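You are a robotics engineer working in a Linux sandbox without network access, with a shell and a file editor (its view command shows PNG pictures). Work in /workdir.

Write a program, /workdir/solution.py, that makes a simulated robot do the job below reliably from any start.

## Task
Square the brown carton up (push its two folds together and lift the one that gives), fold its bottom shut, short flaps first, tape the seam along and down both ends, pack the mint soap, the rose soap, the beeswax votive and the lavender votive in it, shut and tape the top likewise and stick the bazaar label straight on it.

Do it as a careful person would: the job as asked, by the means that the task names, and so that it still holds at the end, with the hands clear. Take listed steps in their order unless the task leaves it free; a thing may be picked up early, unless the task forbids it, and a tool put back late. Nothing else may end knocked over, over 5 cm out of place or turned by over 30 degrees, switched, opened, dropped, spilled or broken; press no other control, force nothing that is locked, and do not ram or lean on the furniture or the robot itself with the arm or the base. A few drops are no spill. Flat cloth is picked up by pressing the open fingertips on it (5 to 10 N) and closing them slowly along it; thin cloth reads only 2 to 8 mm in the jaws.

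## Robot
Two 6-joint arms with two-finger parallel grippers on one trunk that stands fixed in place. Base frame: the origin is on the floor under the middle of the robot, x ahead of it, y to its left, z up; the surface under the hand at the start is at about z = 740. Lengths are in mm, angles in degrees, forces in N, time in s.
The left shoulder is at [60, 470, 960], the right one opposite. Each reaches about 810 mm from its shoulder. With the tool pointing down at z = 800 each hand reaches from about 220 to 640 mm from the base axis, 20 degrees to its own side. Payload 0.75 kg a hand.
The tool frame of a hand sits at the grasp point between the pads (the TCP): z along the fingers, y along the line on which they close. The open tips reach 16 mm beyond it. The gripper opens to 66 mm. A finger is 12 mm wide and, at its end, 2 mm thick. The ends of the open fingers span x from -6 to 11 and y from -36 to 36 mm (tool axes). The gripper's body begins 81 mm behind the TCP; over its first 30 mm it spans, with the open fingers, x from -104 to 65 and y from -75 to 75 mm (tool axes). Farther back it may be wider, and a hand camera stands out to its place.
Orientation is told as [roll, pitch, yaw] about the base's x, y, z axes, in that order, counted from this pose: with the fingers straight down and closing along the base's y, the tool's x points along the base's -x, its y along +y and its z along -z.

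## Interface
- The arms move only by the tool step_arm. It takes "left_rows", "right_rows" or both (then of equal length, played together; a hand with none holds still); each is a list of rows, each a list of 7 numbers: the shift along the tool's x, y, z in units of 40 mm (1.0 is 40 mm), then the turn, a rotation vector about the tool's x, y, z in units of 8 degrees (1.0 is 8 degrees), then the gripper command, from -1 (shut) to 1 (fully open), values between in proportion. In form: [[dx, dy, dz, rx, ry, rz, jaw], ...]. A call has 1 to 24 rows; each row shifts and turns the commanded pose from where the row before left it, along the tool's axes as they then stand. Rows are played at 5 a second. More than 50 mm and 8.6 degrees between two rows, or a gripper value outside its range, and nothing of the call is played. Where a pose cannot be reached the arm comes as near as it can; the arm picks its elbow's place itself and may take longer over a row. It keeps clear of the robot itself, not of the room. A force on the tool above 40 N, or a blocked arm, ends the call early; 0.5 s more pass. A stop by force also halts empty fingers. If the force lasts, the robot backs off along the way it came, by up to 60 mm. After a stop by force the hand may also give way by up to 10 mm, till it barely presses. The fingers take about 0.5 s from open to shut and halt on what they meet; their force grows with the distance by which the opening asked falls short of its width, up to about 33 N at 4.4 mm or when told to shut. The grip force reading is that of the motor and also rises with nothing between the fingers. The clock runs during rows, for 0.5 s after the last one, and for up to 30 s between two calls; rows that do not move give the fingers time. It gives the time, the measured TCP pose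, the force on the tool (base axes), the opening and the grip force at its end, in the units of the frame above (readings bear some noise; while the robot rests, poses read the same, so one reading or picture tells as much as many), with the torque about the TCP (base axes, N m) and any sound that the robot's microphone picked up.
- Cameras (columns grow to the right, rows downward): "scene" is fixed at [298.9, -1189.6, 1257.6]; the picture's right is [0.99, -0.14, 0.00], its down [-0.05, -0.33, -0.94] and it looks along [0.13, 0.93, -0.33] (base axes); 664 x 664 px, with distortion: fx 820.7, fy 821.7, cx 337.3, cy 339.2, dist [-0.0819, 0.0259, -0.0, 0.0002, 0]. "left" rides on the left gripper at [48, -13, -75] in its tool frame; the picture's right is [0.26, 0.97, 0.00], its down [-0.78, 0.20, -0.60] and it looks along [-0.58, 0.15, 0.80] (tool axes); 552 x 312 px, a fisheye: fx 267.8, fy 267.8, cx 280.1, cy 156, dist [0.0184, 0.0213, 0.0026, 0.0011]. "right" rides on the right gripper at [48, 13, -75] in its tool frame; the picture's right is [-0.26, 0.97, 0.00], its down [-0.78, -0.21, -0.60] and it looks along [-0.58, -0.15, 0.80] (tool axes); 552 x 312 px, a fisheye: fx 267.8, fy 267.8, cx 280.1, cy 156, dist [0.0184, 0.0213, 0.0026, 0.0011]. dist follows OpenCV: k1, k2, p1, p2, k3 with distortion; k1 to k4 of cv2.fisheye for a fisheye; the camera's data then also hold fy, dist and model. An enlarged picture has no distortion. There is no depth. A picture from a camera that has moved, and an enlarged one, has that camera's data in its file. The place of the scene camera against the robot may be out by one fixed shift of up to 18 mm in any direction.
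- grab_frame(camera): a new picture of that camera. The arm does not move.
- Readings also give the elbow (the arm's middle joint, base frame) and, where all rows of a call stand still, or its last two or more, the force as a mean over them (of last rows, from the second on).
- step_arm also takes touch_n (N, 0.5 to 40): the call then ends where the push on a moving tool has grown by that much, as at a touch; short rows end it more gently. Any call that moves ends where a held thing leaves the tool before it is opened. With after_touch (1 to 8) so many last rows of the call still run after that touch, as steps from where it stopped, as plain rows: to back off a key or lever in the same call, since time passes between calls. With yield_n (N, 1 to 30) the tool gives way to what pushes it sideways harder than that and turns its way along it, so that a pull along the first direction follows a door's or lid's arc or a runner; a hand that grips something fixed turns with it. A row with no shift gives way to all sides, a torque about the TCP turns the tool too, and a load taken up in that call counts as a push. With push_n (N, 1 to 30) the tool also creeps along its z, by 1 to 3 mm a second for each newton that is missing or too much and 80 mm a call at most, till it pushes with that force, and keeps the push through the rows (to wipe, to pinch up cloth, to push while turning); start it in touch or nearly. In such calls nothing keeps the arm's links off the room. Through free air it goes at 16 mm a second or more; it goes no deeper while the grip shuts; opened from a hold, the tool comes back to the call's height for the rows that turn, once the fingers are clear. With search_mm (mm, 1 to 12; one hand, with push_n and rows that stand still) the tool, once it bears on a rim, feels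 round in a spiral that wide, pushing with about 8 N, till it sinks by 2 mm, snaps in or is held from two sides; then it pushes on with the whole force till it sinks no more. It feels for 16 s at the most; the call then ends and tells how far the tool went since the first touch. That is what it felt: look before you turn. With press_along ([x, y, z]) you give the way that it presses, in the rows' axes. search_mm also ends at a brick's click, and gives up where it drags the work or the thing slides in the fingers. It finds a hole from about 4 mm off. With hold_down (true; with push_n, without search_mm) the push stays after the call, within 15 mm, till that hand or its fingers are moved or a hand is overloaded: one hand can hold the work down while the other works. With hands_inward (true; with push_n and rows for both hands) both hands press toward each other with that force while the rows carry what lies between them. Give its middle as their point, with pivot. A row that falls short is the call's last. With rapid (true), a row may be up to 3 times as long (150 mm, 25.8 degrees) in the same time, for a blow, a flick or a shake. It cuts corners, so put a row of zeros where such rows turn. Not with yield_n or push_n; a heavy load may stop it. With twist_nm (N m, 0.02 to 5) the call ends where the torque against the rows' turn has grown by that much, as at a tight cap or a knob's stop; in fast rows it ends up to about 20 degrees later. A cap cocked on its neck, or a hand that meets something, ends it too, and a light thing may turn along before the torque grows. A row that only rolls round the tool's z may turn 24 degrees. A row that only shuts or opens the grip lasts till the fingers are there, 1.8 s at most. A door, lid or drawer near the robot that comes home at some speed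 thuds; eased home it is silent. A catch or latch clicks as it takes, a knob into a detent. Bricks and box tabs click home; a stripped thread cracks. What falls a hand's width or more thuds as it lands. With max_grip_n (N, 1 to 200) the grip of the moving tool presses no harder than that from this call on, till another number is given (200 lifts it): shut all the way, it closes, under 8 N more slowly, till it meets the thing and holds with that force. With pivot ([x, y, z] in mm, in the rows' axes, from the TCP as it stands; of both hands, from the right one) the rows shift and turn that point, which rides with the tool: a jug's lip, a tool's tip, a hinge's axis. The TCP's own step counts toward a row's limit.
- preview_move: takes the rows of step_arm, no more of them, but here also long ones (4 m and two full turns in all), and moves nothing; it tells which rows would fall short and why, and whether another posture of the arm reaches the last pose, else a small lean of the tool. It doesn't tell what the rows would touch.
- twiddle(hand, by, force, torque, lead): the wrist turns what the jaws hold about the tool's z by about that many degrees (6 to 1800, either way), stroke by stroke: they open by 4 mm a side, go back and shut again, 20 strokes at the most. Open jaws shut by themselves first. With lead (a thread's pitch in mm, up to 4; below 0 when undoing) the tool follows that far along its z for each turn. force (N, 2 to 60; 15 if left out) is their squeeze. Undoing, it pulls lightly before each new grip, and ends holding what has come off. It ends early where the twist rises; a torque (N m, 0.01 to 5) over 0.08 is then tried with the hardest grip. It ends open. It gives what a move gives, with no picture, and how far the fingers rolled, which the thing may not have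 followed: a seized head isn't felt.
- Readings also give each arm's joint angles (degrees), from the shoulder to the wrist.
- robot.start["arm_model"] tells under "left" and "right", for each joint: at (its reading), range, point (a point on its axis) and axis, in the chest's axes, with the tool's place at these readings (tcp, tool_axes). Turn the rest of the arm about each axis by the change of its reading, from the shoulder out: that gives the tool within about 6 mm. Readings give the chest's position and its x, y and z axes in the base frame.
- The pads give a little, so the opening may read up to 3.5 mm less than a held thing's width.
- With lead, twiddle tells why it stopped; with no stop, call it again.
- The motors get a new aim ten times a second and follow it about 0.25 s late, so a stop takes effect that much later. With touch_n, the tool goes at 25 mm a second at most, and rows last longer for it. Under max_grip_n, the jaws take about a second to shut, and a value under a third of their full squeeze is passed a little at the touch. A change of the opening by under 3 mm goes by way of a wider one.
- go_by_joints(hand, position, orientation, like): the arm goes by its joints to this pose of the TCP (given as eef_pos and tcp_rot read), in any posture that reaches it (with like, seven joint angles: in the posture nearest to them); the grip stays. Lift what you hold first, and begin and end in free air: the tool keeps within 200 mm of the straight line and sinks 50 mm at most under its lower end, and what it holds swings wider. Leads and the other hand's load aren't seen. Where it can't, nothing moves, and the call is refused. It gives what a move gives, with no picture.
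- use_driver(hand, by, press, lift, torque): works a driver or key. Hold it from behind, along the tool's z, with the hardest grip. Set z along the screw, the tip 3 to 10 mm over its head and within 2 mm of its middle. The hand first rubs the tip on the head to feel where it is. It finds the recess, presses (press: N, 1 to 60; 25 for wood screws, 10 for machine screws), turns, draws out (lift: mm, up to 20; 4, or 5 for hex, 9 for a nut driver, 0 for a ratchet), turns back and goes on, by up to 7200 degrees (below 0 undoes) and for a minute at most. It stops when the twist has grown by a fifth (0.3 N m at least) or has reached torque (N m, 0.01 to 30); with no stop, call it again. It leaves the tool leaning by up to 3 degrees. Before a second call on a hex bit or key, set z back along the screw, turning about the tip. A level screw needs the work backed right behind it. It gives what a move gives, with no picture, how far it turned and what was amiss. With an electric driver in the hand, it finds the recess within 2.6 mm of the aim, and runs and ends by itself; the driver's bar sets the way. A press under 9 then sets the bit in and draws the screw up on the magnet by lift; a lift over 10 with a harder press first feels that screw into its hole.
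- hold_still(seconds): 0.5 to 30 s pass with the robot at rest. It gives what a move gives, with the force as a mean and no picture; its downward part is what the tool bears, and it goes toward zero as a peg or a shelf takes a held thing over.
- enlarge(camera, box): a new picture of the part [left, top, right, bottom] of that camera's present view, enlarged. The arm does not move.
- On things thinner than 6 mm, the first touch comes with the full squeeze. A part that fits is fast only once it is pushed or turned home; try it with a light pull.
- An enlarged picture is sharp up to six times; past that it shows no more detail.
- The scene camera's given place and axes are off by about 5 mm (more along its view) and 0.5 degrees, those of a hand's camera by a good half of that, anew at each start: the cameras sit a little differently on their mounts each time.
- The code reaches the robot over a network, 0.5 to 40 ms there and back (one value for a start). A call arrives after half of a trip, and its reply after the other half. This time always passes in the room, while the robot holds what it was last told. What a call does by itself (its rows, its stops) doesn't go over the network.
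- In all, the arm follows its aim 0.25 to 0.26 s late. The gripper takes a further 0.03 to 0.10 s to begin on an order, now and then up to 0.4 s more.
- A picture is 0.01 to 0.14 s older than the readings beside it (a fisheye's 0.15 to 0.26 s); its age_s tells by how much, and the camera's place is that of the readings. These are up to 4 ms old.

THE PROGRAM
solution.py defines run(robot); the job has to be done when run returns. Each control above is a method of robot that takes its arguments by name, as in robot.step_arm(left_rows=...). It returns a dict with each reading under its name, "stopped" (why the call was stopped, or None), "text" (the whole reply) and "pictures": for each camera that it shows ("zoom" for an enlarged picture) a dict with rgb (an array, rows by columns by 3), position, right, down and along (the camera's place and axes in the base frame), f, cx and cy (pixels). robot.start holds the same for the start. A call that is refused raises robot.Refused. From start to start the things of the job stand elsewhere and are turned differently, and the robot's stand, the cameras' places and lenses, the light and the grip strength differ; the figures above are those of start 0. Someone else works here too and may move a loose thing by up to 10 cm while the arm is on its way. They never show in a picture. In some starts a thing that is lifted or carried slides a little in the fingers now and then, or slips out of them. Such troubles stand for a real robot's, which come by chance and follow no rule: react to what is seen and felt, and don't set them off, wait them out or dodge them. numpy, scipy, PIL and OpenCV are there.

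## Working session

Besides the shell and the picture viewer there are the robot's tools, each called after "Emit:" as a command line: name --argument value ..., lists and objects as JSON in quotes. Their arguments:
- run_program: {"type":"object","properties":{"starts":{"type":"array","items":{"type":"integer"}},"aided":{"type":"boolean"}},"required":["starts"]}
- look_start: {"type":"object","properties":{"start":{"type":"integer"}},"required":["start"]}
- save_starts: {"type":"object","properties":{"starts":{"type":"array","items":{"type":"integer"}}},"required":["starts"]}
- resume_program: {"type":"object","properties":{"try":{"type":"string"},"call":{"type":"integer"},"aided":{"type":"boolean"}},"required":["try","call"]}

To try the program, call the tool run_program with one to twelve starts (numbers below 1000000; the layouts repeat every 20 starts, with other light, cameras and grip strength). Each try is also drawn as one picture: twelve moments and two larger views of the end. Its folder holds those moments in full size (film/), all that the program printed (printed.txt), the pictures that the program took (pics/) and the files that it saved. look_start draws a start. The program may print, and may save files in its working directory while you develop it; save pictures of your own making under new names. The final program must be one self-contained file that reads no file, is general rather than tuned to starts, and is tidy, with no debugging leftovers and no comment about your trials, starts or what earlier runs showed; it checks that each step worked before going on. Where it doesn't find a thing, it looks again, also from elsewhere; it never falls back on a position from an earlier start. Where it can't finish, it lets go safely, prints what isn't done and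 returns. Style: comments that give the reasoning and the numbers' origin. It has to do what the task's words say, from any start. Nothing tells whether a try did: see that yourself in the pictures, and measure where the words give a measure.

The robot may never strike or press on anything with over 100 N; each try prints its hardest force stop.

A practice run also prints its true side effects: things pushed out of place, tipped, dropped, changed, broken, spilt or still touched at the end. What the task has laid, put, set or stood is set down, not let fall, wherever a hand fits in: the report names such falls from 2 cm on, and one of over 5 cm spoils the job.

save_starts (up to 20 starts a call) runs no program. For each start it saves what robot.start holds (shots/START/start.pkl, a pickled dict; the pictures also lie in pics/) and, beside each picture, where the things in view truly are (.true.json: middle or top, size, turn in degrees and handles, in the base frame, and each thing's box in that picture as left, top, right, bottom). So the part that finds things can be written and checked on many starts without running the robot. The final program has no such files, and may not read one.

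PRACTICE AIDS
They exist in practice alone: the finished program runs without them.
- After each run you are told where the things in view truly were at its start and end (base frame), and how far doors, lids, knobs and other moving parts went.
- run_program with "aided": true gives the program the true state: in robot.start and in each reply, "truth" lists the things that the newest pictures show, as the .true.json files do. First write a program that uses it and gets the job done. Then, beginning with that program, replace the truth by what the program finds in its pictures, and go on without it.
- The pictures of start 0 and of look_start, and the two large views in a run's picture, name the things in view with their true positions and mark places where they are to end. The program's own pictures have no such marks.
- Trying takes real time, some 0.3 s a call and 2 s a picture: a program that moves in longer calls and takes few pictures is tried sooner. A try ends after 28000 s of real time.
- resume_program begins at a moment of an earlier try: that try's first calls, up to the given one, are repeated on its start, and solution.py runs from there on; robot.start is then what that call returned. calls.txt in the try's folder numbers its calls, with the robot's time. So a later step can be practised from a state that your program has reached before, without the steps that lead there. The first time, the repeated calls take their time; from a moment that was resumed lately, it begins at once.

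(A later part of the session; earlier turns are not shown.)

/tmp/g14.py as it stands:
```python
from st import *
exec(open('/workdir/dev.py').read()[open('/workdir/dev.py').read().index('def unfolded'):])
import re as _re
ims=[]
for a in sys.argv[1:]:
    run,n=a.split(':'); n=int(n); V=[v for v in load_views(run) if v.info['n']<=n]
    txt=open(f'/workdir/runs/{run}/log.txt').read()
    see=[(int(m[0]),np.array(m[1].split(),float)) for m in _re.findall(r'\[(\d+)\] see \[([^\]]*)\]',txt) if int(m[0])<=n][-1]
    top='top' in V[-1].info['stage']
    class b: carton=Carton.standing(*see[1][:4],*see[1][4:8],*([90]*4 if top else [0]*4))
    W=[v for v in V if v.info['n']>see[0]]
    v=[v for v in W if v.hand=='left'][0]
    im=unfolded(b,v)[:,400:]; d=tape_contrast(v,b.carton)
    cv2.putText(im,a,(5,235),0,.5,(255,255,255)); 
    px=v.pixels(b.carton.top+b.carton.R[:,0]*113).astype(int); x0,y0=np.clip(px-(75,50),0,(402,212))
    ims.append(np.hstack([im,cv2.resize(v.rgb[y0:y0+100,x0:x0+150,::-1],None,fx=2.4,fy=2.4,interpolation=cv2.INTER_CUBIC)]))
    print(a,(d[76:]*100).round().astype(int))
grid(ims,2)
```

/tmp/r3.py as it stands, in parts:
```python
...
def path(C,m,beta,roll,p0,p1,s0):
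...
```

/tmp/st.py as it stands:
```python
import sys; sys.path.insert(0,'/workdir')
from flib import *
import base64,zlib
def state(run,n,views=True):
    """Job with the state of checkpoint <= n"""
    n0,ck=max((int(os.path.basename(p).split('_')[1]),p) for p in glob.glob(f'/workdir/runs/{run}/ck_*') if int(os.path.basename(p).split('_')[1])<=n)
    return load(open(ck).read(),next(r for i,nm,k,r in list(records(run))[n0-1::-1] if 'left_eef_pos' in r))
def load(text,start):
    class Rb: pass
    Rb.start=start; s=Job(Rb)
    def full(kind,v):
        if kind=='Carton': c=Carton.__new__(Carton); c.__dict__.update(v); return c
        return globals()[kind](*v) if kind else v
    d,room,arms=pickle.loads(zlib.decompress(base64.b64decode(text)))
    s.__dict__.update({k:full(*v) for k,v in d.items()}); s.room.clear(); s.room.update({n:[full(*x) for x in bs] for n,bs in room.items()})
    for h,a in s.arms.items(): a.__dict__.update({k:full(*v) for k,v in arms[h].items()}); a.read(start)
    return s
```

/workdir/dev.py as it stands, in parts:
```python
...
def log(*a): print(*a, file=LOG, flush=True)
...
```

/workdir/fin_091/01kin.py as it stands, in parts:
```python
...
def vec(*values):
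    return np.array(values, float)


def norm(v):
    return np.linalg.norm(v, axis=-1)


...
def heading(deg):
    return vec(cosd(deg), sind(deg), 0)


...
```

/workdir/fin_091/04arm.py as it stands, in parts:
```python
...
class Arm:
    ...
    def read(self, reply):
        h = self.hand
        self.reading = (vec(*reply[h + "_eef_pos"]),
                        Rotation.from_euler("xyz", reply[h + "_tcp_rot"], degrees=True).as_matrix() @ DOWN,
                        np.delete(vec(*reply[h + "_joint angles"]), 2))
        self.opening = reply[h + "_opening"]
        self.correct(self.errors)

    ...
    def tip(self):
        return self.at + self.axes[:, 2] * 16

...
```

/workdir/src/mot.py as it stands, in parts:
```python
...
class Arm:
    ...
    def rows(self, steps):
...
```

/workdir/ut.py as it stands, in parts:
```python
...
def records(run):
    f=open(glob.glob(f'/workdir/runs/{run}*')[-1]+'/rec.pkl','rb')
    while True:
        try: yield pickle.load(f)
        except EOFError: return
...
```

View /workdir/runs/092_start63/film.png

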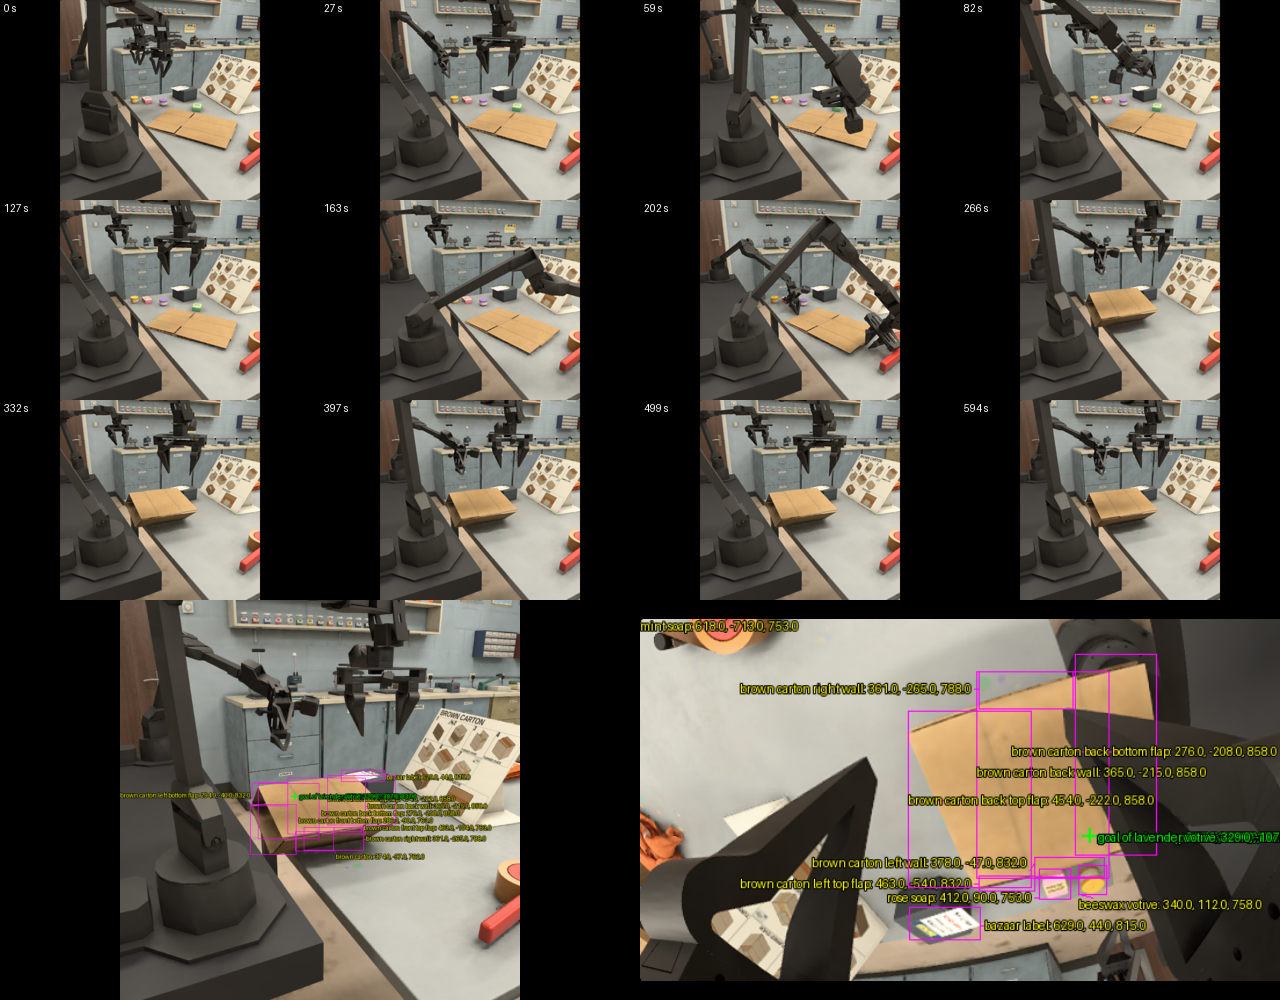

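```bash
cd /workdir && cat fin/08open.py; cat /tmp/h6.py; cd /tmp; python3 h6.py 092_start63 78 130 | cut -c1-200
```

```text
# ---------------------------------------------------------------- squaring the carton and standing it up

OVERBEND = 139.0      # a crease springs back by about 40 %, so the walls are pressed to their stop at 135
LEEWAY = 11.0      # the left fingertip comes down this far off its fold, so as not to land on it


def flat_outline(place, margin=0.0):
    return block(level(place, TABLE_Z), place[2], vec(LONG + WIDE, 2 * (HINGES[1] + FLAP), 0) + 2 * margin)


def folds_apart(a, b):
    """How far the flat carton's two folds are from each other at two places."""
    return sum(norm(level(a - b, 0) + (heading(a[2]) - heading(b[2])) * s * (LONG + WIDE) / 2) for s in (1, -1))


def dragged(place, spot, stroke):
    """The flat carton's places as a spot of it is drawn along; friction resists turning as if at 130 mm out."""
    places = [place]
    for _ in range(6):
        lever = np.cross(Z, turn(Z, places[-1][2]) @ spot)
        spin = lever @ stroke / 6 / (130 ** 2 + spot @ spot)
        places.append(places[-1] + stroke / 6 - lever * spin + Z * math.degrees(spin))
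    return places


def fold_arc(left_fold, u, skew):
    """Where the right fold is when the walls stand at that angle."""
    return left_fold + u * (LONG + WIDE * cosd(skew)) + Z * WIDE * sind(skew)


def at_fold(foot, R, height):
    """A leaning hand whose lower fingertip stands on the table, opened till the upper one is that high over foot.

    A flat carton gives only if it is pushed within a millimetre or two of its creases' axes; pushed
    at its boards' outer corners, it locks. The arm is not that exact, but the table and the jaws are.
    """
    across = R[:, 1] * np.sign(R[2, 1])
    span = height / across[2]
    return tip_row(foot + Z * height - across * span / 2, R, max(span - 5, SHUT))      # each tip is 2.5 thick


class Opener(Mover):
    """Turns the flat carton into a tube that stands with its bottom flaps up."""

    def squaring_plans(self, place, least):
        """The left and the right hand's ways to square the carton at a place; None if worth less than least."""
        u, found = heading(place[2]), []
        for skip, offset in product(((), tuple(GOODS)), (0, -25, 25)):
            fold = level(place, TABLE_Z) - u * (LONG + WIDE) / 2 + np.cross(Z, u) * offset
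            options = {"left": [], "right": []}
            for lean, roll, yaw in product((32, 27, 37), (90, -90), (0, -15, 15, -30, 30)):
                merit = -abs(yaw) / 5 - abs(lean - 32) / 2 - abs(offset) / 15 - 5 * len(skip) / 4
                # Each hand leans from outside, the left one more in the end, to clear the rising wall.
                R, end = aim(place[2] + yaw, lean, roll), aim(place[2] + yaw, 43, roll)
                options["left"].append(([at_fold(fold - u * LEEWAY + Z * z, R, BOARD) for z in (70, 0)]
                                        + [at_fold(fold - u * back + Z * z, end, BOARD) for back, z in ((8, 12), (25, 32))], merit))
                R, height = aim(place[2] + 180 + yaw, lean, roll), BOARD + WIDE * sind(2)
                options["right"].append(([at_fold(fold + u * (LONG + WIDE + 7) + Z * z, R, height) for z in (70, 0)]
                                         + [at_fold(fold_arc(fold, u, skew), R, height) for skew in (45, 90, OVERBEND)], merit))
            plans = [self.choose(hand, options[hand], 12, ("flat", "carton", *skip), 12) for hand in SIDE]
            if all(plans) and min(plan.worth for plan in plans) > least:
                found.append(plans)
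        return max(found, key=lambda plans: plans[0].worth + plans[1].worth, default=None)

    def standing_plan(self, lying):
        """The right hand's way to pinch the upper bottom flap, let the tube hang from it and stand it on the spot."""
        az, hinge = lying.yaw + 90, lying.hinge(1)
        hang = vec(max(hinge[0] - 18, 350), np.clip(hinge[1], -260, -130), 990)
        goal = self.spot + heading(SEAM - 90) * (WIDE + BOARD) / 2 + Z * (TABLE_Z + 2 * HINGES[1] + FLAP)
        options = []
        for lean, roll, side in product((85, 77, 69), (90, -90), (0, -15, 15, -30, 30)):
            def pose(p, az, lean):
                return Row(p - aim(az, lean)[:, 2] * FLAP / 2, aim(az, lean, roll) @ turn(Y, side))
            # The hand comes in slanting, over the robot's stand. The hanging tube bends the crease by 5 degrees.
            ahead = hinge - heading(az) * 68
            options.append(([pose(ahead + Z * 50, az, 66), pose(ahead - Z * 8, az, 66), pose(hinge, az, lean),
                             pose(hinge + Z * 50, az, lean), pose(hinge + (hang - hinge) * 0.8 + Z * 8, az, 55),
                             pose(hang, az, -5), pose(goal + Z * 30, SEAM - 90, -5), pose(goal + Z * 2, SEAM - 90, -5),
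                             pose(goal + Z * 62, SEAM - 90, 5)],
                            -abs(side) / 5 - (85 - lean) / 4))
        return self.choose("right", options, 60, ("flat", "carton", *GOODS), 15)

    def squaring_place(self):
        """The nearest place for the flat carton at which both hands can square it, and their plans for that."""
        here = self.places["flat carton"]
        others = [vec(*place) for place in product(range(380, 481, 25), range(-320, -139, 20), range(-110, -59, 10))]
        fixed = footprint(self.room["tape gun"] + self.room["label"])
        for place in [here] + sorted(others, key=lambda other: folds_apart(other, here)):
            least = -9 if place is here else 2      # a drag falls short, so it aims at a clearly better place
            if place is not here and apart(fixed, [flat_outline(place)]).min() < 20:
                continue
            left_fold = level(place, 0) - heading(place[2]) * (LONG + WIDE) / 2
            standing = self.standing_plan(Carton.lying(*left_fold[:2], place[2], 80))
            if standing and standing.worth > least and (plans := self.squaring_plans(place, least)):
                return place, plans
        raise Trouble("there is no place where both hands can square the carton")

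    def drag(self, goal, kept_free):
        """One stroke toward the goal with the open fingertips pressed on the flat carton."""
        place, options = self.places["flat carton"], []
        fixed = footprint(self.room["tape gun"] + self.room["label"])
        nearest = min(apart(fixed, [flat_outline(place)]).min(), 12)
        for a, b in product(range(-150, 151, 50), (-40, 0, 40)):      # on the walls, which do not give
            spot = vec(a, b, 0)
            start, end = (level(x, TABLE_Z + 12) + turn(Z, x[2]) @ spot for x in (place, goal))
            for share in (1.15, 0.6):
                stroke = (end - start) * share
                places = dragged(place, spot, stroke)
                if min(apart(fixed, [flat_outline(x)]).min() for x in places) >= nearest - 2:
                    for lean in (5, 20, 35):
                        R = aim(azimuth(start - shoulder("right")), lean)
                        way = [tip_row(tip, R, OPEN) for tip in (start + Z * 50, start, start + stroke)]
                        options.append((way, -folds_apart(places[-1], goal) / 2 - lean / 5, places))
        plan = self.choose("right", [option[:2] for option in options], OPEN, ("flat", *GOODS))
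        if plan is None:
            raise Trouble("the flat carton cannot be drawn nearer")
        places = next(places for way, _, places in options if way is plan.way)
        swept = [flat_outline(x, 10) for x in places]
        for name in self.in_the_way(swept, [plan]):
            self.clear_away(name, swept + kept_free)
        self.park("left")
        _, start, end = self.begin(plan, "drag the carton")
        self.move("right", Row(start.p + Z * 8))
        self.feel("right", -Z, 24, step=2, lag=2)
        z = self.right.at[2]
        self.move("right", Row(level(start.p, z), push=-Z * 7), STAY, Row(level(end.p, z)), STAY,
                  Row(push=NIL), Row(end.p + Z * 50), speed=60)
        self.note("flat carton", places[-1])
        self.find("flat carton", [self.look_at("right", level(self.places["flat carton"], TABLE_Z), 380)])

    def hemmed_in(self):
        """The goods that no hand could take well once the carton stands on its spot."""
        flat = self.room.pop("flat carton")
        self.room["carton"] = Carton.standing(*self.spot[:2], SEAM, 90, 0, -30, 0, -30, 90, 90, 90, 90).boxes()
        best = {name: next(self.grip_plans(name), [None])[0] for name in GOODS}
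        self.room["flat carton"] = flat
        del self.room["carton"]
        return [name for name, plan in best.items() if plan is None or plan.gap < 8 or plan.worth < 2]

    def lay_ready(self):
        """Brings the flat carton to where it can be squared, with the goods out of the way; gives the plans."""
        tried = set()
        for _ in range(10):
            place, plans = self.squaring_place()
            behind = unit(level(-plans[0].way[0].R[:, 2], 0))
            kept_free = [block(self.spot, SEAM, (LONG + 70, WIDE + 70, 1)), flat_outline(place, 10),
                         block(plans[0].way[0].p + behind * 50, azimuth(behind), (120, 70, 1))]
            if place is not self.places["flat carton"]:
                self.drag(place, kept_free)
                continue
            for name in self.in_the_way(kept_free[:1], plans):
                self.clear_away(name, kept_free)
            for name in sorted(set(self.hemmed_in()) - tried):
                tried.add(name)
                self.relocate(name, kept_free)
            self.park(*SIDE)
            self.begin(plans[0], "reach the left fold")
            self.begin(plans[1], "reach the right fold")
            if self.find("flat carton", [self.look(hand) for hand in SIDE]) < 8 and all(
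                    norm(self.arms[plan.hand].p - plan.way[0].p) < 1 for plan in plans):
                return plans
        raise Trouble("the flat carton could not be laid ready")

    def push_open(self, left, right, u, skew):
        """Pushes the right fold toward the left one, which a fingertip stops, and lifts it round its arc."""
        L, R = self.left, self.right
        start = right.way[1].p - u * (LEEWAY + 1) - fold_arc(NIL, u, 2)
        flat = (right.way[1].p - left.way[1].p) @ u - LEEWAY - 3      # between the hands, once both touch
        self.move("left", Row(left.way[1].p + Z * 8), speed=50)
        self.feel("left", -Z, 20, step=2, lag=2)
        planted = L.at
        if skew < 6:
            self.move("right", Row(right.way[1].p + Z * 12), Row(right.way[1].p - Z * 3, push=-Z * 3), STAY, speed=50)
            touch = R.at[2]
            self.move("right", Row(level(R.p, touch - 0.5)))
            for _ in range(6):      # pressed on the table, the fingertip would not slide
                if R.at[2] < touch + 0.6:
                    self.move("right", Row(R.p + Z * 0.8))
            for _ in range(6):
                before = R.at
                self.move("right", Row(R.p - u * 6, push=-Z * 2 - u * 3), may_stop=True)
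                if (R.at - L.at) @ u < flat + 3 and (before - R.at) @ u < 3:
                    break
            start = R.at - fold_arc(NIL, u, 2)
        else:      # a fold that is already up does not lock, and gives way unfelt
            beside = fold_arc(start, u, skew) + (u * cosd(skew / 2) + Z * sind(skew / 2)) * 25
            self.move("right", Row(beside + Z * 40), Row(beside))

        def arc(angle, force):
            """The fingertip stays in the notch between the fold's boards if it presses along the short wall."""
            inward = -u * cosd(angle) - Z * sind(angle)
            return Row(fold_arc(start, u, angle) + inward * min(2, angle / 20), push=inward * force)

        def lift(force, *angles, stay=STAY):
            nonlocal start
            before, way = L.at, [arc(max(angle, skew), force) for angle in angles]
            held = [stay._replace(push=u * 0.8 * force * cosd(angles[-1]))] * len(way)
            stop = self.together({"left": held, "right": way}, may_stop=True)
            start = start + u * min((L.at - before) @ u, 0)      # the carton follows as the left arm gives way
            return stop or (L.at - planted) @ u > 8      # or the left fingertip has ridden over its fold

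        # The creases need 10 N along the carton to give, up to about 30 degrees, and then less and less.
        if lift(6, 2, 10) or lift(13, 10, 14, 14) or lift(12, 22, 30) or lift(8, 38, 45) or (R.at - L.at) @ u > flat - 30:
            self.together({"left": [Row(push=NIL)], "right": [Row(right.way[1].p + Z * 3, push=NIL)]})
            self.together({plan.hand: [plan.way[0]] for plan in (left, right)})
            return
        lift(6, 52, 60)
        lift(5, 70, 80, stay=Row(L.p + left.way[2].p - left.way[1].p - u * (LEEWAY - 8), left.way[2].R))
        lift(5, 87, 95)
        self.move("left", Row(push=NIL), Row(L.p - L.R[:, 2] * 27), Row(L.p - u * 50 + Z * 180), speed=120)
        if L.tip[2] < TABLE_Z + WIDE:
            raise Trouble("the left hand does not get clear of the carton")
        # Past upright, the fingertip's height alone sets the angle.
        there = np.linspace(95, OVERBEND, 6)
        self.move("right", *(arc(angle, 4) for angle in there), STAY, STAY, *(arc(angle, 0) for angle in there[::-1]),
                  Row(arc(90, 0).p + Z * 45), speed=50)

    def see_lying(self, *skews):
        """Finds the tube as it lies on a long wall; gives the place that it would have if it were flat."""
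        c = self.carton
        fold = c.wall(3) - c.R[:, 0] * LONG / 2
        looks = ("right", 30, 50), ("left", -40, 45), ("right", 70, 30)
        if not self.see_tube(Carton.lying, [vec(*fold[:2], c.yaw, skew) for skew in skews], (20, 20, 8, 12), looks):
            raise Trouble("the carton is not seen lying")
        c = self.carton
        return level(c.wall(3) + c.R[:, 0] * WIDE / 2, c.yaw)

    def square(self):
        """Opens the flat carton till it stays nearly square by itself."""
        for _ in range(6):
            if self.carton is None:
                plans, skew = self.lay_ready(), 2.0
            else:
                self.park("left")
                place, skew = self.see_lying(80, 45, 15, 3), self.carton.skew
                if skew > 72:
                    return
                self.note("flat carton", place)
                plans = self.squaring_plans(place, -30)
                if plans is None:
                    break
                self.park("right")
                for plan in plans:
                    rise = Z * WIDE * sind(skew) * (plan.hand == "right")
                    self.go(plan.hand, plan.way[0]._replace(p=plan.way[0].p + rise), plan.qs[0])
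            place = self.places["flat carton"]
            self.forget("flat carton")
            self.note_carton(Carton.lying(*(place - heading(place[2]) * (LONG + WIDE) / 2)[:2], place[2], 80))
            self.push_open(*plans, heading(place[2]), skew)
        raise Trouble("the carton does not stay square")

    def stand_up(self):
        """Stands the squared tube on the spot, bottom flaps up."""
        for _ in range(3):
            lying = self.carton
            if lying.stands:
                return
            way = self.begin(self.standing_plan(lying), "pinch the carton's flap")
            self.move("right", Row(jaw=60), *way[1:3], speed=100)
            self.move("right", Row(jaw=SHUT), STAY, STAY, max_grip_n=200)
            self.move("right", *way[3:7], speed=100)
            self.move("right", way[7], speed=40)
            self.move("right", Row(jaw=45), STAY, way[8])
            self.note_carton(Carton.standing(*self.spot[:2], SEAM, lying.skew, *[0] * 8))
            try:
                self.see_carton()
            except Trouble:
                self.note_carton(lying)
                self.see_lying(lying.skew)
        raise Trouble("the carton could not be stood up")
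import sys; sys.path.insert(0,'/tmp'); from st import *
run,a,b=sys.argv[1],int(sys.argv[2]),int(sys.argv[3]); T={}
for n,name,k,r,o in trace(run,0,b):
    T.update({t['name']:t for t in r.get('truth') or []})
    if n>=a and name=='step_arm':
        W=T['brown carton']; az=W['yaw']; u=heading(az); u=u*np.sign(u@heading(-90)); F=vec(*W['centre'])-u*110; B=np.column_stack([u,np.cross(Z,u),Z]); F[2]=740
        print(n,'L'*('left_rows' in k)+'R'*('right_rows' in k),'fold',F[:2].round(),round(az),'L',((o['left'][0]-F)@B).round(1),f"o{r['left_opening']:.1f}",'R',((o['right'][0]-F)@B).round(1),f"o{r['right_opening']:.1f}",'skew',T['brown carton left wall'].get('now'))
78 R fold [ 418. -121.] -72 L [-370.6   16.6  338.4] o66.1 R [625.7   6.7  16.3] o45.5 skew 2.0
79 R fold [ 418. -121.] -72 L [-370.6   16.6  338.4] o66.1 R [626.2   7.5  15.8] o45.5 skew 2.0
80 R fold [ 418. -121.] -72 L [-370.6   16.6  338.4] o66.1 R [625.2   7.1  16.1] o45.5 skew 2.0
81 R fold [ 418. -121.] -72 L [-370.7   16.6  338.4] o66.1 R [624.6   5.7  14.5] o56.3 skew 2.0
82 R fold [ 418. -121.] -72 L [-370.7   16.6  338.5] o66.1 R [622.9   3.4  65.8] o56.3 skew 2.0
84 R fold [ 418. -121.] -72 L [-370.7   16.5  338.6] o66.1 R [ 277.3 -202.6  296. ] o56.3 skew 2.0
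85 R fold [ 418. -121.] -72 L [-370.7   16.5  338.6] o66.1 R [ 278.2 -204.2  295.8] o65.9 skew 2.0
86 L fold [ 418. -121.] -72 L [ -8.7 -25.6  67.9] o0.0 R [ 278.  -204.5  295.7] o65.9 skew 2.0
87 L fold [ 418. -121.] -72 L [ -7.6 -23.7  69.9] o0.0 R [ 278.  -204.5  295.6] o65.9 skew 2.0
88 L fold [ 418. -121.] -72 L [ -7.9 -23.2  70. ] o0.0 R [ 278.  -204.6  295.6] o65.9 skew 2.0
89 L fold [ 418. -121.] -72 L [ -9.2 -23.6  68.9] o0.0 R [ 277.9 -204.6  295.6] o65.9 skew 2.0
90 R fold [ 418. -121.] -72 L [ -9.3 -23.6  69.4] o0.0 R [389.9 -30.9  71.7] o14.2 skew 2.0
91 R fold [ 418. -121.] -72 L [ -9.5 -23.5  69.7] o0.0 R [390.5 -30.2  72.4] o14.2 skew 2.0
92 R fold [ 418. -121.] -72 L [ -9.5 -23.5  69.8] o0.0 R [391.2 -29.2  72.9] o14.2 skew 2.0
93 R fold [ 418. -121.] -72 L [ -9.5 -23.5  70. ] o0.0 R [390.9 -28.1  74. ] o14.2 skew 2.0
96 L fold [ 418. -121.] -72 L [ -7.2 -23.4  15.4] o0.0 R [389.1 -30.3  76. ] o14.2 skew 2.0
97 L fold [ 418. -121.] -72 L [ -6.8 -23.1  14.5] o0.0 R [389.2 -30.2  76.2] o14.2 skew 2.0
98 L fold [ 418. -121.] -72 L [ -7.1 -23.2  11.5] o0.0 R [389.2 -30.2  76.3] o14.2 skew 2.0
99 L fold [ 418. -121.] -72 L [ -7.1 -23.1   9.5] o0.0 R [389.2 -30.1  76.5] o14.2 skew 2.0
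100 L fold [ 418. -121.] -72 L [ -7.1 -23.4   7.2] o0.0 R [389.2 -30.1  76.4] o14.2 skew 2.0
101 L fold [ 418. -121.] -72 L [ -7.2 -23.2   5.3] o0.0 R [389.2 -30.1  76.6] o14.2 skew 2.0
102 L fold [ 418. -121.] -72 L [ -7.2 -23.2   3.7] o0.0 R [389.4 -30.1  76.7] o14.2 skew 2.0
103 L fold [ 418. -121.] -72 L [ -7.2 -23.1   2.3] o0.0 R [389.4 -30.1  76.9] o14.2 skew 2.0
104 L fold [ 418. -121.] -72 L [ -7.6 -23.    0.9] o0.0 R [389.6 -30.2  77.1] o14.2 skew 2.0
105 L fold [ 418. -121.] -72 L [ -7.  -22.9   0.9] o0.0 R [389.6 -30.2  77.2] o14.2 skew 2.0
106 L fold [ 418. -121.] -72 L [ -5.  -22.3   0.8] o0.0 R [389.7 -30.2  77.4] o14.2 skew 2.0
107 L fold [ 418. -121.] -72 L [ -5.  -22.4   0.7] o0.0 R [389.8 -30.1  77.5] o14.2 skew 2.0
108 R fold [ 418. -121.] -72 L [ -5.3 -22.4   0.7] o0.0 R [390.7 -30.3   2.6] o13.9 skew 2.0
109 R fold [ 418. -121.] -72 L [ -5.4 -22.4   0.7] o0.0 R [391.1 -30.1   2.5] o13.6 skew 2.0
110 R fold [ 418. -121.] -72 L [ -5.4 -22.5   0.7] o0.0 R [390.9 -30.    2.7] o14.3 skew 2.0
111 R fold [ 418. -121.] -72 L [ -5.5 -22.5   0.8] o0.0 R [390.8 -30.    3. ] o14.3 skew 2.0
112 R fold [ 418. -121.] -72 L [ -5.5 -22.5   0.8] o0.0 R [390.7 -30.3   3.2] o14.3 skew 2.0
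113 R fold [ 418. -121.] -72 L [ -5.5 -22.5   0.8] o0.0 R [390.8 -30.2   3.4] o14.3 skew 2.0
114 R fold [ 417. -112.] -72 L [  3.3 -24.3   0.8] o0.0 R [383.5 -28.1   4.2] o14.2 skew 2.0
115 R fold [ 418. -111.] -72 L [  3.6 -25.1   0.8] o0.0 R [383.  -31.5   4.1] o14.1 skew 2.0
116 LR fold [ 418. -111.] -72 L [  3.6 -24.7   0.7] o0.0 R [381.5 -30.9  24.8] o13.3 skew 2.0
117 LR fold [ 418. -111.] -72 L [  3.6 -23.7   0.9] o0.0 R [377.2 -31.1  35.8] o12.6 skew 14.1
118 LR fold [ 418. -111.] -72 L [  3.6 -23.8   0.8] o0.0 R [361.8 -31.1  74.4] o13.0 skew 30.1
119 LR fold [ 420. -111.] -73 L [  3.7 -24.9   0.9] o0.0 R [339.9 -27.8 103.9] o13.8 skew 44.5
120 LR fold [ 420. -112.] -73 L [  2.8 -24.6   0.9] o0.0 R [309.8 -27.6 127.5] o14.0 skew 59.3
121 LR fold [ 418. -108.] -73 L [  2.7 -24.7   1. ] o0.0 R [267.3 -28.  144.5] o14.1 skew 77.2
122 LR fold [ 418. -108.] -73 L [  2.2 -24.4   0.8] o0.0 R [232.6 -26.9 148.6] o14.0 skew 90.6
123 L fold [396. -33.] -84 L [ 35.8 -22.  181.8] o0.0 R [303.3  30.  148.1] o14.1 skew 91.7
124 R fold [389.  -4.] -74 L [ 60.3 -26.2 192.3] o0.0 R [260.4 -23.5 122.9] o14.1 skew 118.7
125 R fold [399. -45.] -93 L [ 25.4 -17.4 192.7] o0.0 R [289.   75.9 193.9] o14.2 skew 89.2
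126 L fold [384.  13.] -95 L [-217.6  -80.1  337.6] o0.0 R [342.6 106.5 195.5] o14.3 skew 48.6
127 L fold [384.  13.] -95 L [-218.1  -79.7  337.2] o65.9 R [342.5 107.1 196.1] o14.3 skew 48.6
129 R fold [384.  13.] -95 L [-218.3  -80.   336.8] o65.9 R [365.2 -38.9 277.4] o65.8 skew 48.6
```

```bash
cd /tmp && python3 g14.py 092_start73:408 092_start73:520 092_start73:632 091_start6:423 091_start48:474 091_start48:586
```

```text
092_start73:408 [24 24 25 24 24 23 22 20 22 47 69 74 75 72 70 70 69 67 71 70 68 34  3  1  0  3]
092_start73:520 [24 25 25 24 24 23 22 20 27 66 66 74 72 70 68 68 68 68 70 71 65 22  2  0  2  2]
092_start73:632 [23 24 24 23 23 22 21 20 23 53 69 73 73 70 70 70 71 69 71 72 70 33  3  1  1  1]
091_start6:423 [47 48 48 46 45 44 44 41 36 66 69 69 69 68 67 67 67 64 67 65 66 42  3  2  1  2]
091_start48:474 [31 31 31 32 30 30 29 28 27 22 95 67 72 70 70 70 71 71 68 69 70 69 39  4  3  0]
091_start48:586 [ 31  31  31  32  31  30  29  28  27  23 105  67  73  74  73  73  72  71  68  71  69  68  67  68  70  69]
```

View /workdir/pics/a.png

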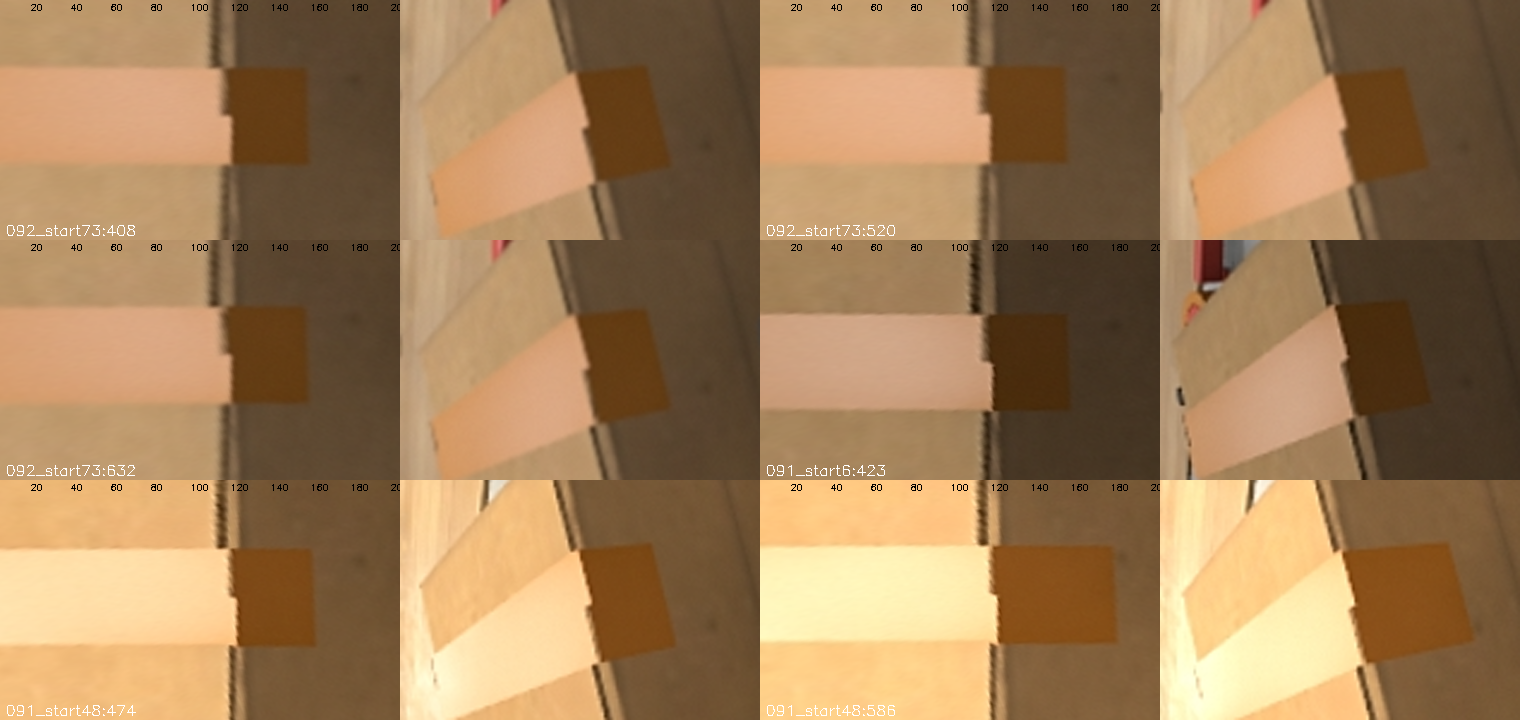

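```bash
cd /tmp && cat > q4.py <<'E'
from st import *
for d in sorted(glob.glob('/workdir/runs/09[12]*')):
    run=os.path.basename(d)
    if not os.path.exists(d+'/tape.pkl'): continue
    tr=pickle.load(open(d+'/tape.pkl','rb')); L=open(d+'/log.txt').read()
    ver=[(int(a),b) for a,b in re.findall(r'\[(\d+)\] is_taped (\w+)',L)]
    out=[]
    for j,(n,m,w,o,h) in enumerate(tr):
        if tuple(m)==(140,70,-40):
            a,b=tr[j-2],tr[j-1]
            out.append(f"t{b[1][2]} f{-b[1][3]:.0f} cmd {a[1][1]:.0f}>{b[1][1]:.0f} got {a[2][2]:.0f}>{b[2][2]:.0f} {next((v for k,v in ver if k>n),'?')[0]}")
    print(run,' | '.join(out))
E
python3 q4.py; cat > q5.py <<'E'
from st import *
for d in sorted(glob.glob('/workdir/runs/09[012]*'))+sorted(glob.glob('/workdir/runs/088*')):
    run=os.path.basename(d); L=open(d+'/log.txt').read()
    for m in re.findall(r'\[(\d+)\] push_open',L):
        try: b=state(run,int(m))
        except Exception as e: continue
        T={}; rows=[]
        for i,nm,k,r in records(run):
            T.update({t['name']:t for t in r.get('truth') or []})
            if int(m)<i<int(m)+45 and nm=='step_arm':
                b.left.read(r); W=T['brown carton']; u=heading(W['yaw']); u=u*np.sign(u@heading(-90)); F=vec(*W['centre'])-u*110; F[2]=740
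                rows.append((i,'L'*('left_rows' in k)+'R'*('right_rows' in k),F,(b.left.tip-F)@u,b.left.tip[2]-740,W['centre'][2],W['tilt'],T['brown carton left wall'].get('now'),r['left_opening']))
        j=[j for j in range(1,len(rows)) if rows[j][1]=='L' and rows[j-1][1]=='LR']
        if j:
            j=j[0]; print(run,'tip',*[f'{r[3]:.1f}/{r[4]:.1f}' for r in rows[j-4:j]],'z',[r[5] for r in rows[j-2:j+3]],'tilt',[r[6] for r in rows[j-2:j+3]],'skew',rows[j-1][7],'moved',round(norm(rows[j][2]-rows[j-1][2])),round(norm(rows[j+2][2]-rows[j-1][2])))
E
python3 q5.py | sed 's/\.0,/,/g'
```

```text
091_start41 t-78 f12 cmd 6>-33 got -10>-47 T | t-68 f13 cmd 6>-33 got -10>-49 T
091_start43 t-78 f14 cmd 7>-32 got -4>-43 T | t-70 f14 cmd 7>-32 got -9>-46 T
091_start44 t-78 f14 cmd 5>-34 got -8>-47 T | t-68 f14 cmd 4>-35 got -9>-46 T
091_start48 t-78 f14 cmd 5>-34 got -8>-46 F | t-78 f14 cmd 8>-31 got -7>-45 T | t-70 f14 cmd 8>-31 got -10>-46 T
091_start49 t-78 f14 cmd 7>-32 got -8>-44 T | t-68 f14 cmd 8>-31 got -8>-47 T
091_start50 t-78 f14 cmd 8>-31 got -6>-44 T | t-70 f14 cmd 9>-30 got -9>-45 T
091_start52 t-78 f10 cmd 7>-32 got -6>-47 T | t-70 f14 cmd 5>-34 got -11>-49 T
091_start54 t-78 f10 cmd 3>-36 got -8>-46 T | t-68 f13 cmd 7>-32 got -9>-48 T
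091_start55 t-78 f14 cmd 7>-32 got -8>-45 T | t-70 f14 cmd 6>-33 got -11>-49 T
091_start57 t-78 f14 cmd 4>-35 got -6>-44 T | t-70 f14 cmd 8>-31 got -9>-48 T
091_start59 t-78 f14 cmd 4>-35 got -6>-45 T | t-70 f14 cmd 7>-32 got -4>-45 T
091_start6 t-78 f10 cmd 7>-32 got -10>-47 F | t-78 f12 cmd 3>-36 got -8>-48 T | t-70 f14 cmd -1>-40 got -9>-46 F | t-70 f12 cmd 4>-35 got -11>-50 T
092_start60 t-78 f14 cmd 7>-32 got -5>-43 T | t-70 f14 cmd 4>-35 got -9>-47 T
092_start61 t-78 f10 cmd 1>-38 got -9>-46 T | t-70 f14 cmd 5>-34 got -11>-48 T
092_start62 t-78 f14 cmd 3>-36 got -8>-46 T | t-70 f9 cmd 4>-35 got -10>-50 T
092_start64 t-78 f14 cmd 6>-33 got -6>-45 T | t-70 f14 cmd 8>-31 got -9>-47 T
092_start65 t-78 f14 cmd 5>-34 got -6>-44 T | t-70 f14 cmd 7>-32 got -9>-47 T
092_start67 t-78 f14 cmd 3>-36 got -6>-46 T | t-70 f14 cmd 8>-31 got -9>-47 T
092_start71 t-78 f14 cmd 6>-33 got -6>-44 T | t-70 f14 cmd 6>-33 got -8>-45 T
092_start73 t-78 f14 cmd 6>-33 got -9>-49 F | t-78 f14 cmd 6>-33 got -11>-47 F | t-78 f10 cmd 5>-34 got -10>-47 F
092_start74 t-78 f14 cmd 6>-33 got -6>-46 T | t-68 f14 cmd 6>-33 got -8>-47 T
092_start76 t-78 f14 cmd 7>-32 got -5>-45 T | t-70 f14 cmd 7>-32 got -9>-47 T
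092_start78 t-78 f14 cmd 4>-35 got -7>-45 T | t-70 f14 cmd 6>-33 got -8>-47 T
090_start41 tip -0.8/3.0 -1.5/2.6 -1.3/2.3 -4.8/2.7 z [743, 743, 742, 742, 742.0] tilt [0, 1, 0, 0, 0] skew 95.8 moved 0 8
090_start43 tip -0.3/4.2 -1.6/4.0 -1.4/3.4 -1.7/3.7 z [742, 743, 742, 742, 742.0] tilt [0, 0, 0, 0, 0] skew 89.3 moved 33 73
090_start43 tip -3.4/8.7 -4.3/8.4 -4.6/10.4 -7.1/9.8 z [742, 742, 742, 742, 742.0] tilt [0, 0, 0, 0, 0] skew 91.3 moved 0 10
090_start44 tip -1.5/-1.0 -1.8/-1.0 -1.4/-0.6 -3.6/-0.3 z [743, 743, 742, 742, 742.0] tilt [0, 1, 0, 0, 0] skew 92.6 moved 2 5
090_start45 tip -1.1/0.2 -2.6/0.2 -1.7/0.7 -1.9/0.7 z [743, 743, 742, 742, 742.0] tilt [0, 1, 0, 0, 0] skew 90.2 moved 0 13
090_start49 tip -6.9/1.2 -7.9/0.9 -8.0/1.4 -10.1/1.6 z [743, 743, 742, 742, 742.0] tilt [0, 1, 0, 0, 0] skew 93.6 moved 0 1
090_start51 tip -4.2/1.3 -5.5/1.4 -5.0/1.6 -6.7/1.5 z [743, 743, 742, 742, 742.0] tilt [1, 1, 0, 0, 0] skew 93.0 moved 0 1
090_start52 tip -1.3/2.5 -2.4/2.1 -2.6/3.0 -5.5/3.7 z [743, 744, 742, 742, 742.0] tilt [1, 1, 0, 0, 0] skew 95.2 moved 1 4
090_start53 tip -1.1/2.6 -1.8/2.7 -1.5/5.7 -4.1/5.9 z [744, 745, 742, 742, 742.0] tilt [1, 2, 0, 0, 0] skew 96.2 moved 0 5
090_start54 tip -1.9/2.2 -2.4/2.1 -2.8/3.5 -4.1/3.9 z [743, 744, 742, 742, 742.0] tilt [1, 1, 0, 0, 0] skew 94.2 moved 1 8
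090_start55 tip 58.6/17.9 59.3/18.1 52.1/14.2 45.9/69.9 z [742, 742, 742, 742, 742.0] tilt [0, 0, 0, 0, 0] skew 2.0 moved 0 0
090_start55 tip -3.2/5.3 -1.9/5.2 -4.3/5.3 -8.8/65.6 z [742, 742, 742, 742, 742.0] tilt [0, 0, 0, 0, 0] skew 2.0 moved 0 0
090_start55 tip -5.3/1.5 -6.0/1.2 -6.8/1.6 -7.0/1.7 z [742, 743, 742, 742, 742.0] tilt [0, 1, 0, 0, 0] skew 92.6 moved 2 0
090_start56 tip -3.5/3.2 -4.5/2.6 -4.7/9.0 -10.0/8.8 z [746, 746, 742, 742, 742.0] tilt [2, 2, 0, 0, 0] skew 94.2 moved 0 5
090_start57 tip -2.3/2.6 -2.6/2.5 -3.3/7.9 -6.5/8.0 z [745, 746, 742, 742, 742.0] tilt [2, 2, 0, 0, 0] skew 95.0 moved 3 6
091_start41 tip 0.3/2.9 -0.5/2.3 -1.3/2.5 -5.0/3.1 z [743, 744, 742, 742, 742.0] tilt [1, 1, 0, 0, 0] skew 96.6 moved 0 4
091_start43 tip 3.2/2.1 2.5/2.0 2.2/2.2 1.6/2.1 z [743, 743, 742, 742, 742.0] tilt [0, 0, 0, 0, 0] skew 92.7 moved 1 2
091_start44 tip 48.8/15.6 57.5/20.1 43.8/17.2 38.8/69.9 z [742, 742, 742, 742, 742.0] tilt [0, 0, 0, 0, 0] skew 2.0 moved 0 0
091_start44 tip -0.1/-0.2 -0.6/-0.4 -1.5/8.2 -4.1/8.3 z [747, 747, 742, 742, 742.0] tilt [3, 3, 0, 0, 0] skew 96.2 moved 0 3
091_start48 tip -4.4/2.3 -4.0/2.1 -6.6/2.7 -10.7/71.5 z [742, 742, 742, 742, 742.0] tilt [0, 0, 0, 0, 0] skew 2.0 moved 0 0
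091_start48 tip -6.0/1.7 -6.4/1.3 -6.2/1.9 -7.7/2.1 z [742, 743, 742, 742, 742.0] tilt [0, 1, 0, 0, 0] skew 89.1 moved 0 12
091_start49 tip -6.8/0.7 -7.3/0.5 -7.6/1.3 -9.3/1.8 z [743, 743, 742, 742, 742.0] tilt [0, 1, 0, 0, 0] skew 93.7 moved 0 6
091_start50 tip -4.2/1.5 -4.5/1.2 -3.6/4.1 -5.6/4.3 z [744, 745, 742, 742, 742.0] tilt [1, 2, 0, 0, 0] skew 95.4 moved 0 7
091_start52 tip -0.3/2.4 -1.1/2.3 -1.5/1.9 -3.6/2.4 z [742, 743, 742, 742, 742.0] tilt [0, 1, 0, 0, 0] skew 94.8 moved 0 4
091_start54 tip -2.6/1.8 -3.1/1.4 -3.6/2.0 -4.7/2.2 z [743, 743, 742, 742, 742.0] tilt [1, 1, 0, 0, 0] skew 93.9 moved 0 8
091_start55 tip -3.0/0.0 -3.0/0.0 -3.4/0.1 -5.2/-0.2 z [742, 743, 742, 742, 742.0] tilt [0, 1, 0, 1, 0] skew 93.6 moved 0 8
091_start57 tip -2.7/3.0 -3.7/2.5 -3.1/7.3 -5.8/7.2 z [745, 745, 742, 742, 742.0] tilt [2, 2, 0, 0, 0] skew 94.4 moved 0 4
091_start59 tip 2.3/1.5 1.6/1.2 1.2/1.9 -2.3/2.0 z [743, 743, 742, 742, 742.0] tilt [1, 1, 0, 0, 0] skew 95.3 moved 4 8
091_start6 tip -4.7/2.9 -5.9/2.2 -4.8/1.1 -5.6/1.3 z [743, 743, 742, 742, 742.0] tilt [0, 1, 0, 0, 0] skew 94.7 moved 0 2
092_start60 tip 18.1/10.5 48.0/11.6 31.7/10.1 29.1/68.2 z [742, 742, 742, 742, 742.0] tilt [0, 0, 0, 0, 0] skew 2.0 moved 0 0
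092_start60 tip -6.2/1.5 -4.7/2.6 -20.2/2.2 -23.9/66.6 z [742, 742, 742, 742, 742.0] tilt [0, 0, 0, 0, 0] skew 2.0 moved 0 0
092_start60 tip -4.6/1.8 -5.2/1.5 -4.7/4.7 -7.8/6.1 z [744, 745, 742, 742, 742.0] tilt [1, 2, 0, 0, 0] skew 96.1 moved 1 17
092_start61 tip -0.5/3.0 -1.3/2.8 -1.3/3.2 -5.2/3.5 z [743, 744, 742, 742, 742.0] tilt [1, 1, 0, 0, 0] skew 96.7 moved 0 8
092_start62 tip -8.5/0.8 -9.0/2.0 -8.9/1.1 -15.1/1.5 z [743, 743, 742, 742, 742.0] tilt [1, 1, 0, 0, 0] skew 95.5 moved 5 8
092_start63 tip 3.7/0.9 2.8/0.9 2.7/1.0 2.2/0.8 z [742, 743, 844, 836, 866.0] tilt [0, 1, 44, 60, 49] skew 90.6 moved 78 65
092_start64 tip -1.8/-0.8 -2.6/-1.1 -2.9/1.2 -4.0/1.5 z [743, 744, 742, 742, 742.0] tilt [1, 1, 0, 0, 0] skew 93.2 moved 1 3
092_start65 tip -1.7/2.3 -2.9/1.7 -1.8/9.3 -4.6/9.7 z [746, 747, 742, 742, 742.0] tilt [2, 3, 0, 0, 0] skew 97.3 moved 0 4
092_start67 tip -1.5/2.0 -1.8/1.8 -1.1/3.1 -2.7/4.1 z [743, 744, 742, 743, 742.0] tilt [1, 1, 0, 1, 0] skew 92.4 moved 0 2
092_start71 tip -2.9/1.1 -3.3/1.3 -3.7/1.4 -6.8/1.2 z [743, 743, 742, 742, 742.0] tilt [0, 1, 0, 0, 0] skew 94.3 moved 0 2
092_start73 tip 0.5/2.6 -0.6/2.5 -0.4/5.0 -2.7/5.4 z [744, 745, 742, 742, 742.0] tilt [1, 2, 0, 0, 0] skew 96.0 moved 0 4
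092_start74 tip -2.8/2.0 -4.2/1.7 -4.6/10.8 -6.2/8.4 z [747, 746, 742, 742, 742.0] tilt [3, 2, 0, 0, 0] skew 91.7 moved 2 5
092_start76 tip -4.2/4.4 -4.9/3.9 -4.6/10.4 -9.0/10.0 z [746, 746, 742, 742, 742.0] tilt [2, 2, 0, 0, 0] skew 95.8 moved 0 8
092_start78 tip -6.7/2.0 -7.2/1.8 -7.3/2.5 -11.1/2.8 z [743, 744, 742, 742, 742.0] tilt [1, 1, 0, 0, 0] skew 93.7 moved 0 6
088_start1 tip -0.4/2.4 -1.5/2.0 -0.8/2.3 -5.3/2.8 z [743, 743, 742, 742, 742.0] tilt [1, 1, 0, 0, 0] skew 96.3 moved 3 8
088_start10 tip 1.6/7.7 35.0/12.1 11.5/10.2 7.6/70.0 z [742, 742, 742, 742, 742.0] tilt [0, 0, 0, 0, 0] skew 2.0 moved 0 0
088_start10 tip -3.7/2.2 -4.2/2.3 -3.9/11.5 -5.8/11.8 z [747, 748, 742, 742, 742.0] tilt [3, 3, 0, 0, 0] skew 97.8 moved 1 4
088_start11 tip -5.2/5.7 50.0/13.8 15.9/12.4 13.3/65.3 z [742, 742, 742, 742, 742.0] tilt [0, 0, 0, 0, 0] skew 2.0 moved 0 0
088_start11 tip -6.4/1.3 -7.6/1.6 -6.4/2.1 -10.5/2.2 z [743, 744, 742, 742, 742.0] tilt [1, 1, 0, 0, 0] skew 94.8 moved 1 3
088_start13 tip 0.1/3.1 -0.2/2.8 -0.1/4.7 -3.6/5.1 z [743, 744, 742, 742, 742.0] tilt [1, 1, 0, 0, 0] skew 95.6 moved 0 8
088_start15 tip 0.2/1.0 -0.5/1.2 -0.4/0.9 -0.9/0.9 z [743, 743, 742, 742, 742.0] tilt [0, 1, 0, 0, 0] skew 93.1 moved 2 4
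088_start16 tip -4.3/3.1 -6.0/3.1 -6.3/7.6 -13.3/6.9 z [745, 745, 742, 742, 742.0] tilt [2, 2, 0, 0, 0] skew 95.3 moved 1 9
088_start17 tip -2.9/3.4 -3.9/3.1 -3.9/7.7 -6.7/8.0 z [745, 746, 742, 742, 742.0] tilt [2, 2, 0, 0, 0] skew 94.4 moved 0 6
088_start19 tip 3.5/0.8 3.3/0.7 3.3/1.3 -1.9/1.5 z [743, 743, 742, 742, 742.0] tilt [1, 1, 0, 0, 0] skew 95.5 moved 3 9
088_start3 tip 1.1/0.8 0.9/0.8 0.2/0.9 -0.6/1.0 z [742, 743, 742, 742, 742.0] tilt [0, 1, 0, 0, 0] skew 88.8 moved 1 4
088_start6 tip -3.2/-0.2 -3.4/-0.1 -3.5/0.0 -5.7/-0.3 z [743, 743, 742, 742, 742.0] tilt [1, 1, 0, 0, 0] skew 94.1 moved 0 2
088_start7 tip -0.4/2.6 -0.6/1.7 -1.4/1.9 -1.6/2.0 z [742, 743, 742, 743, 742.0] tilt [0, 1, 0, 1, 0] skew 91.8 moved 2 6
088_start8 tip -4.5/0.1 -5.3/0.2 -5.6/0.6 -6.1/0.4 z [743, 743, 742, 742, 742.0] tilt [1, 1, 0, 0, 0] skew 90.1 moved 2 3
```

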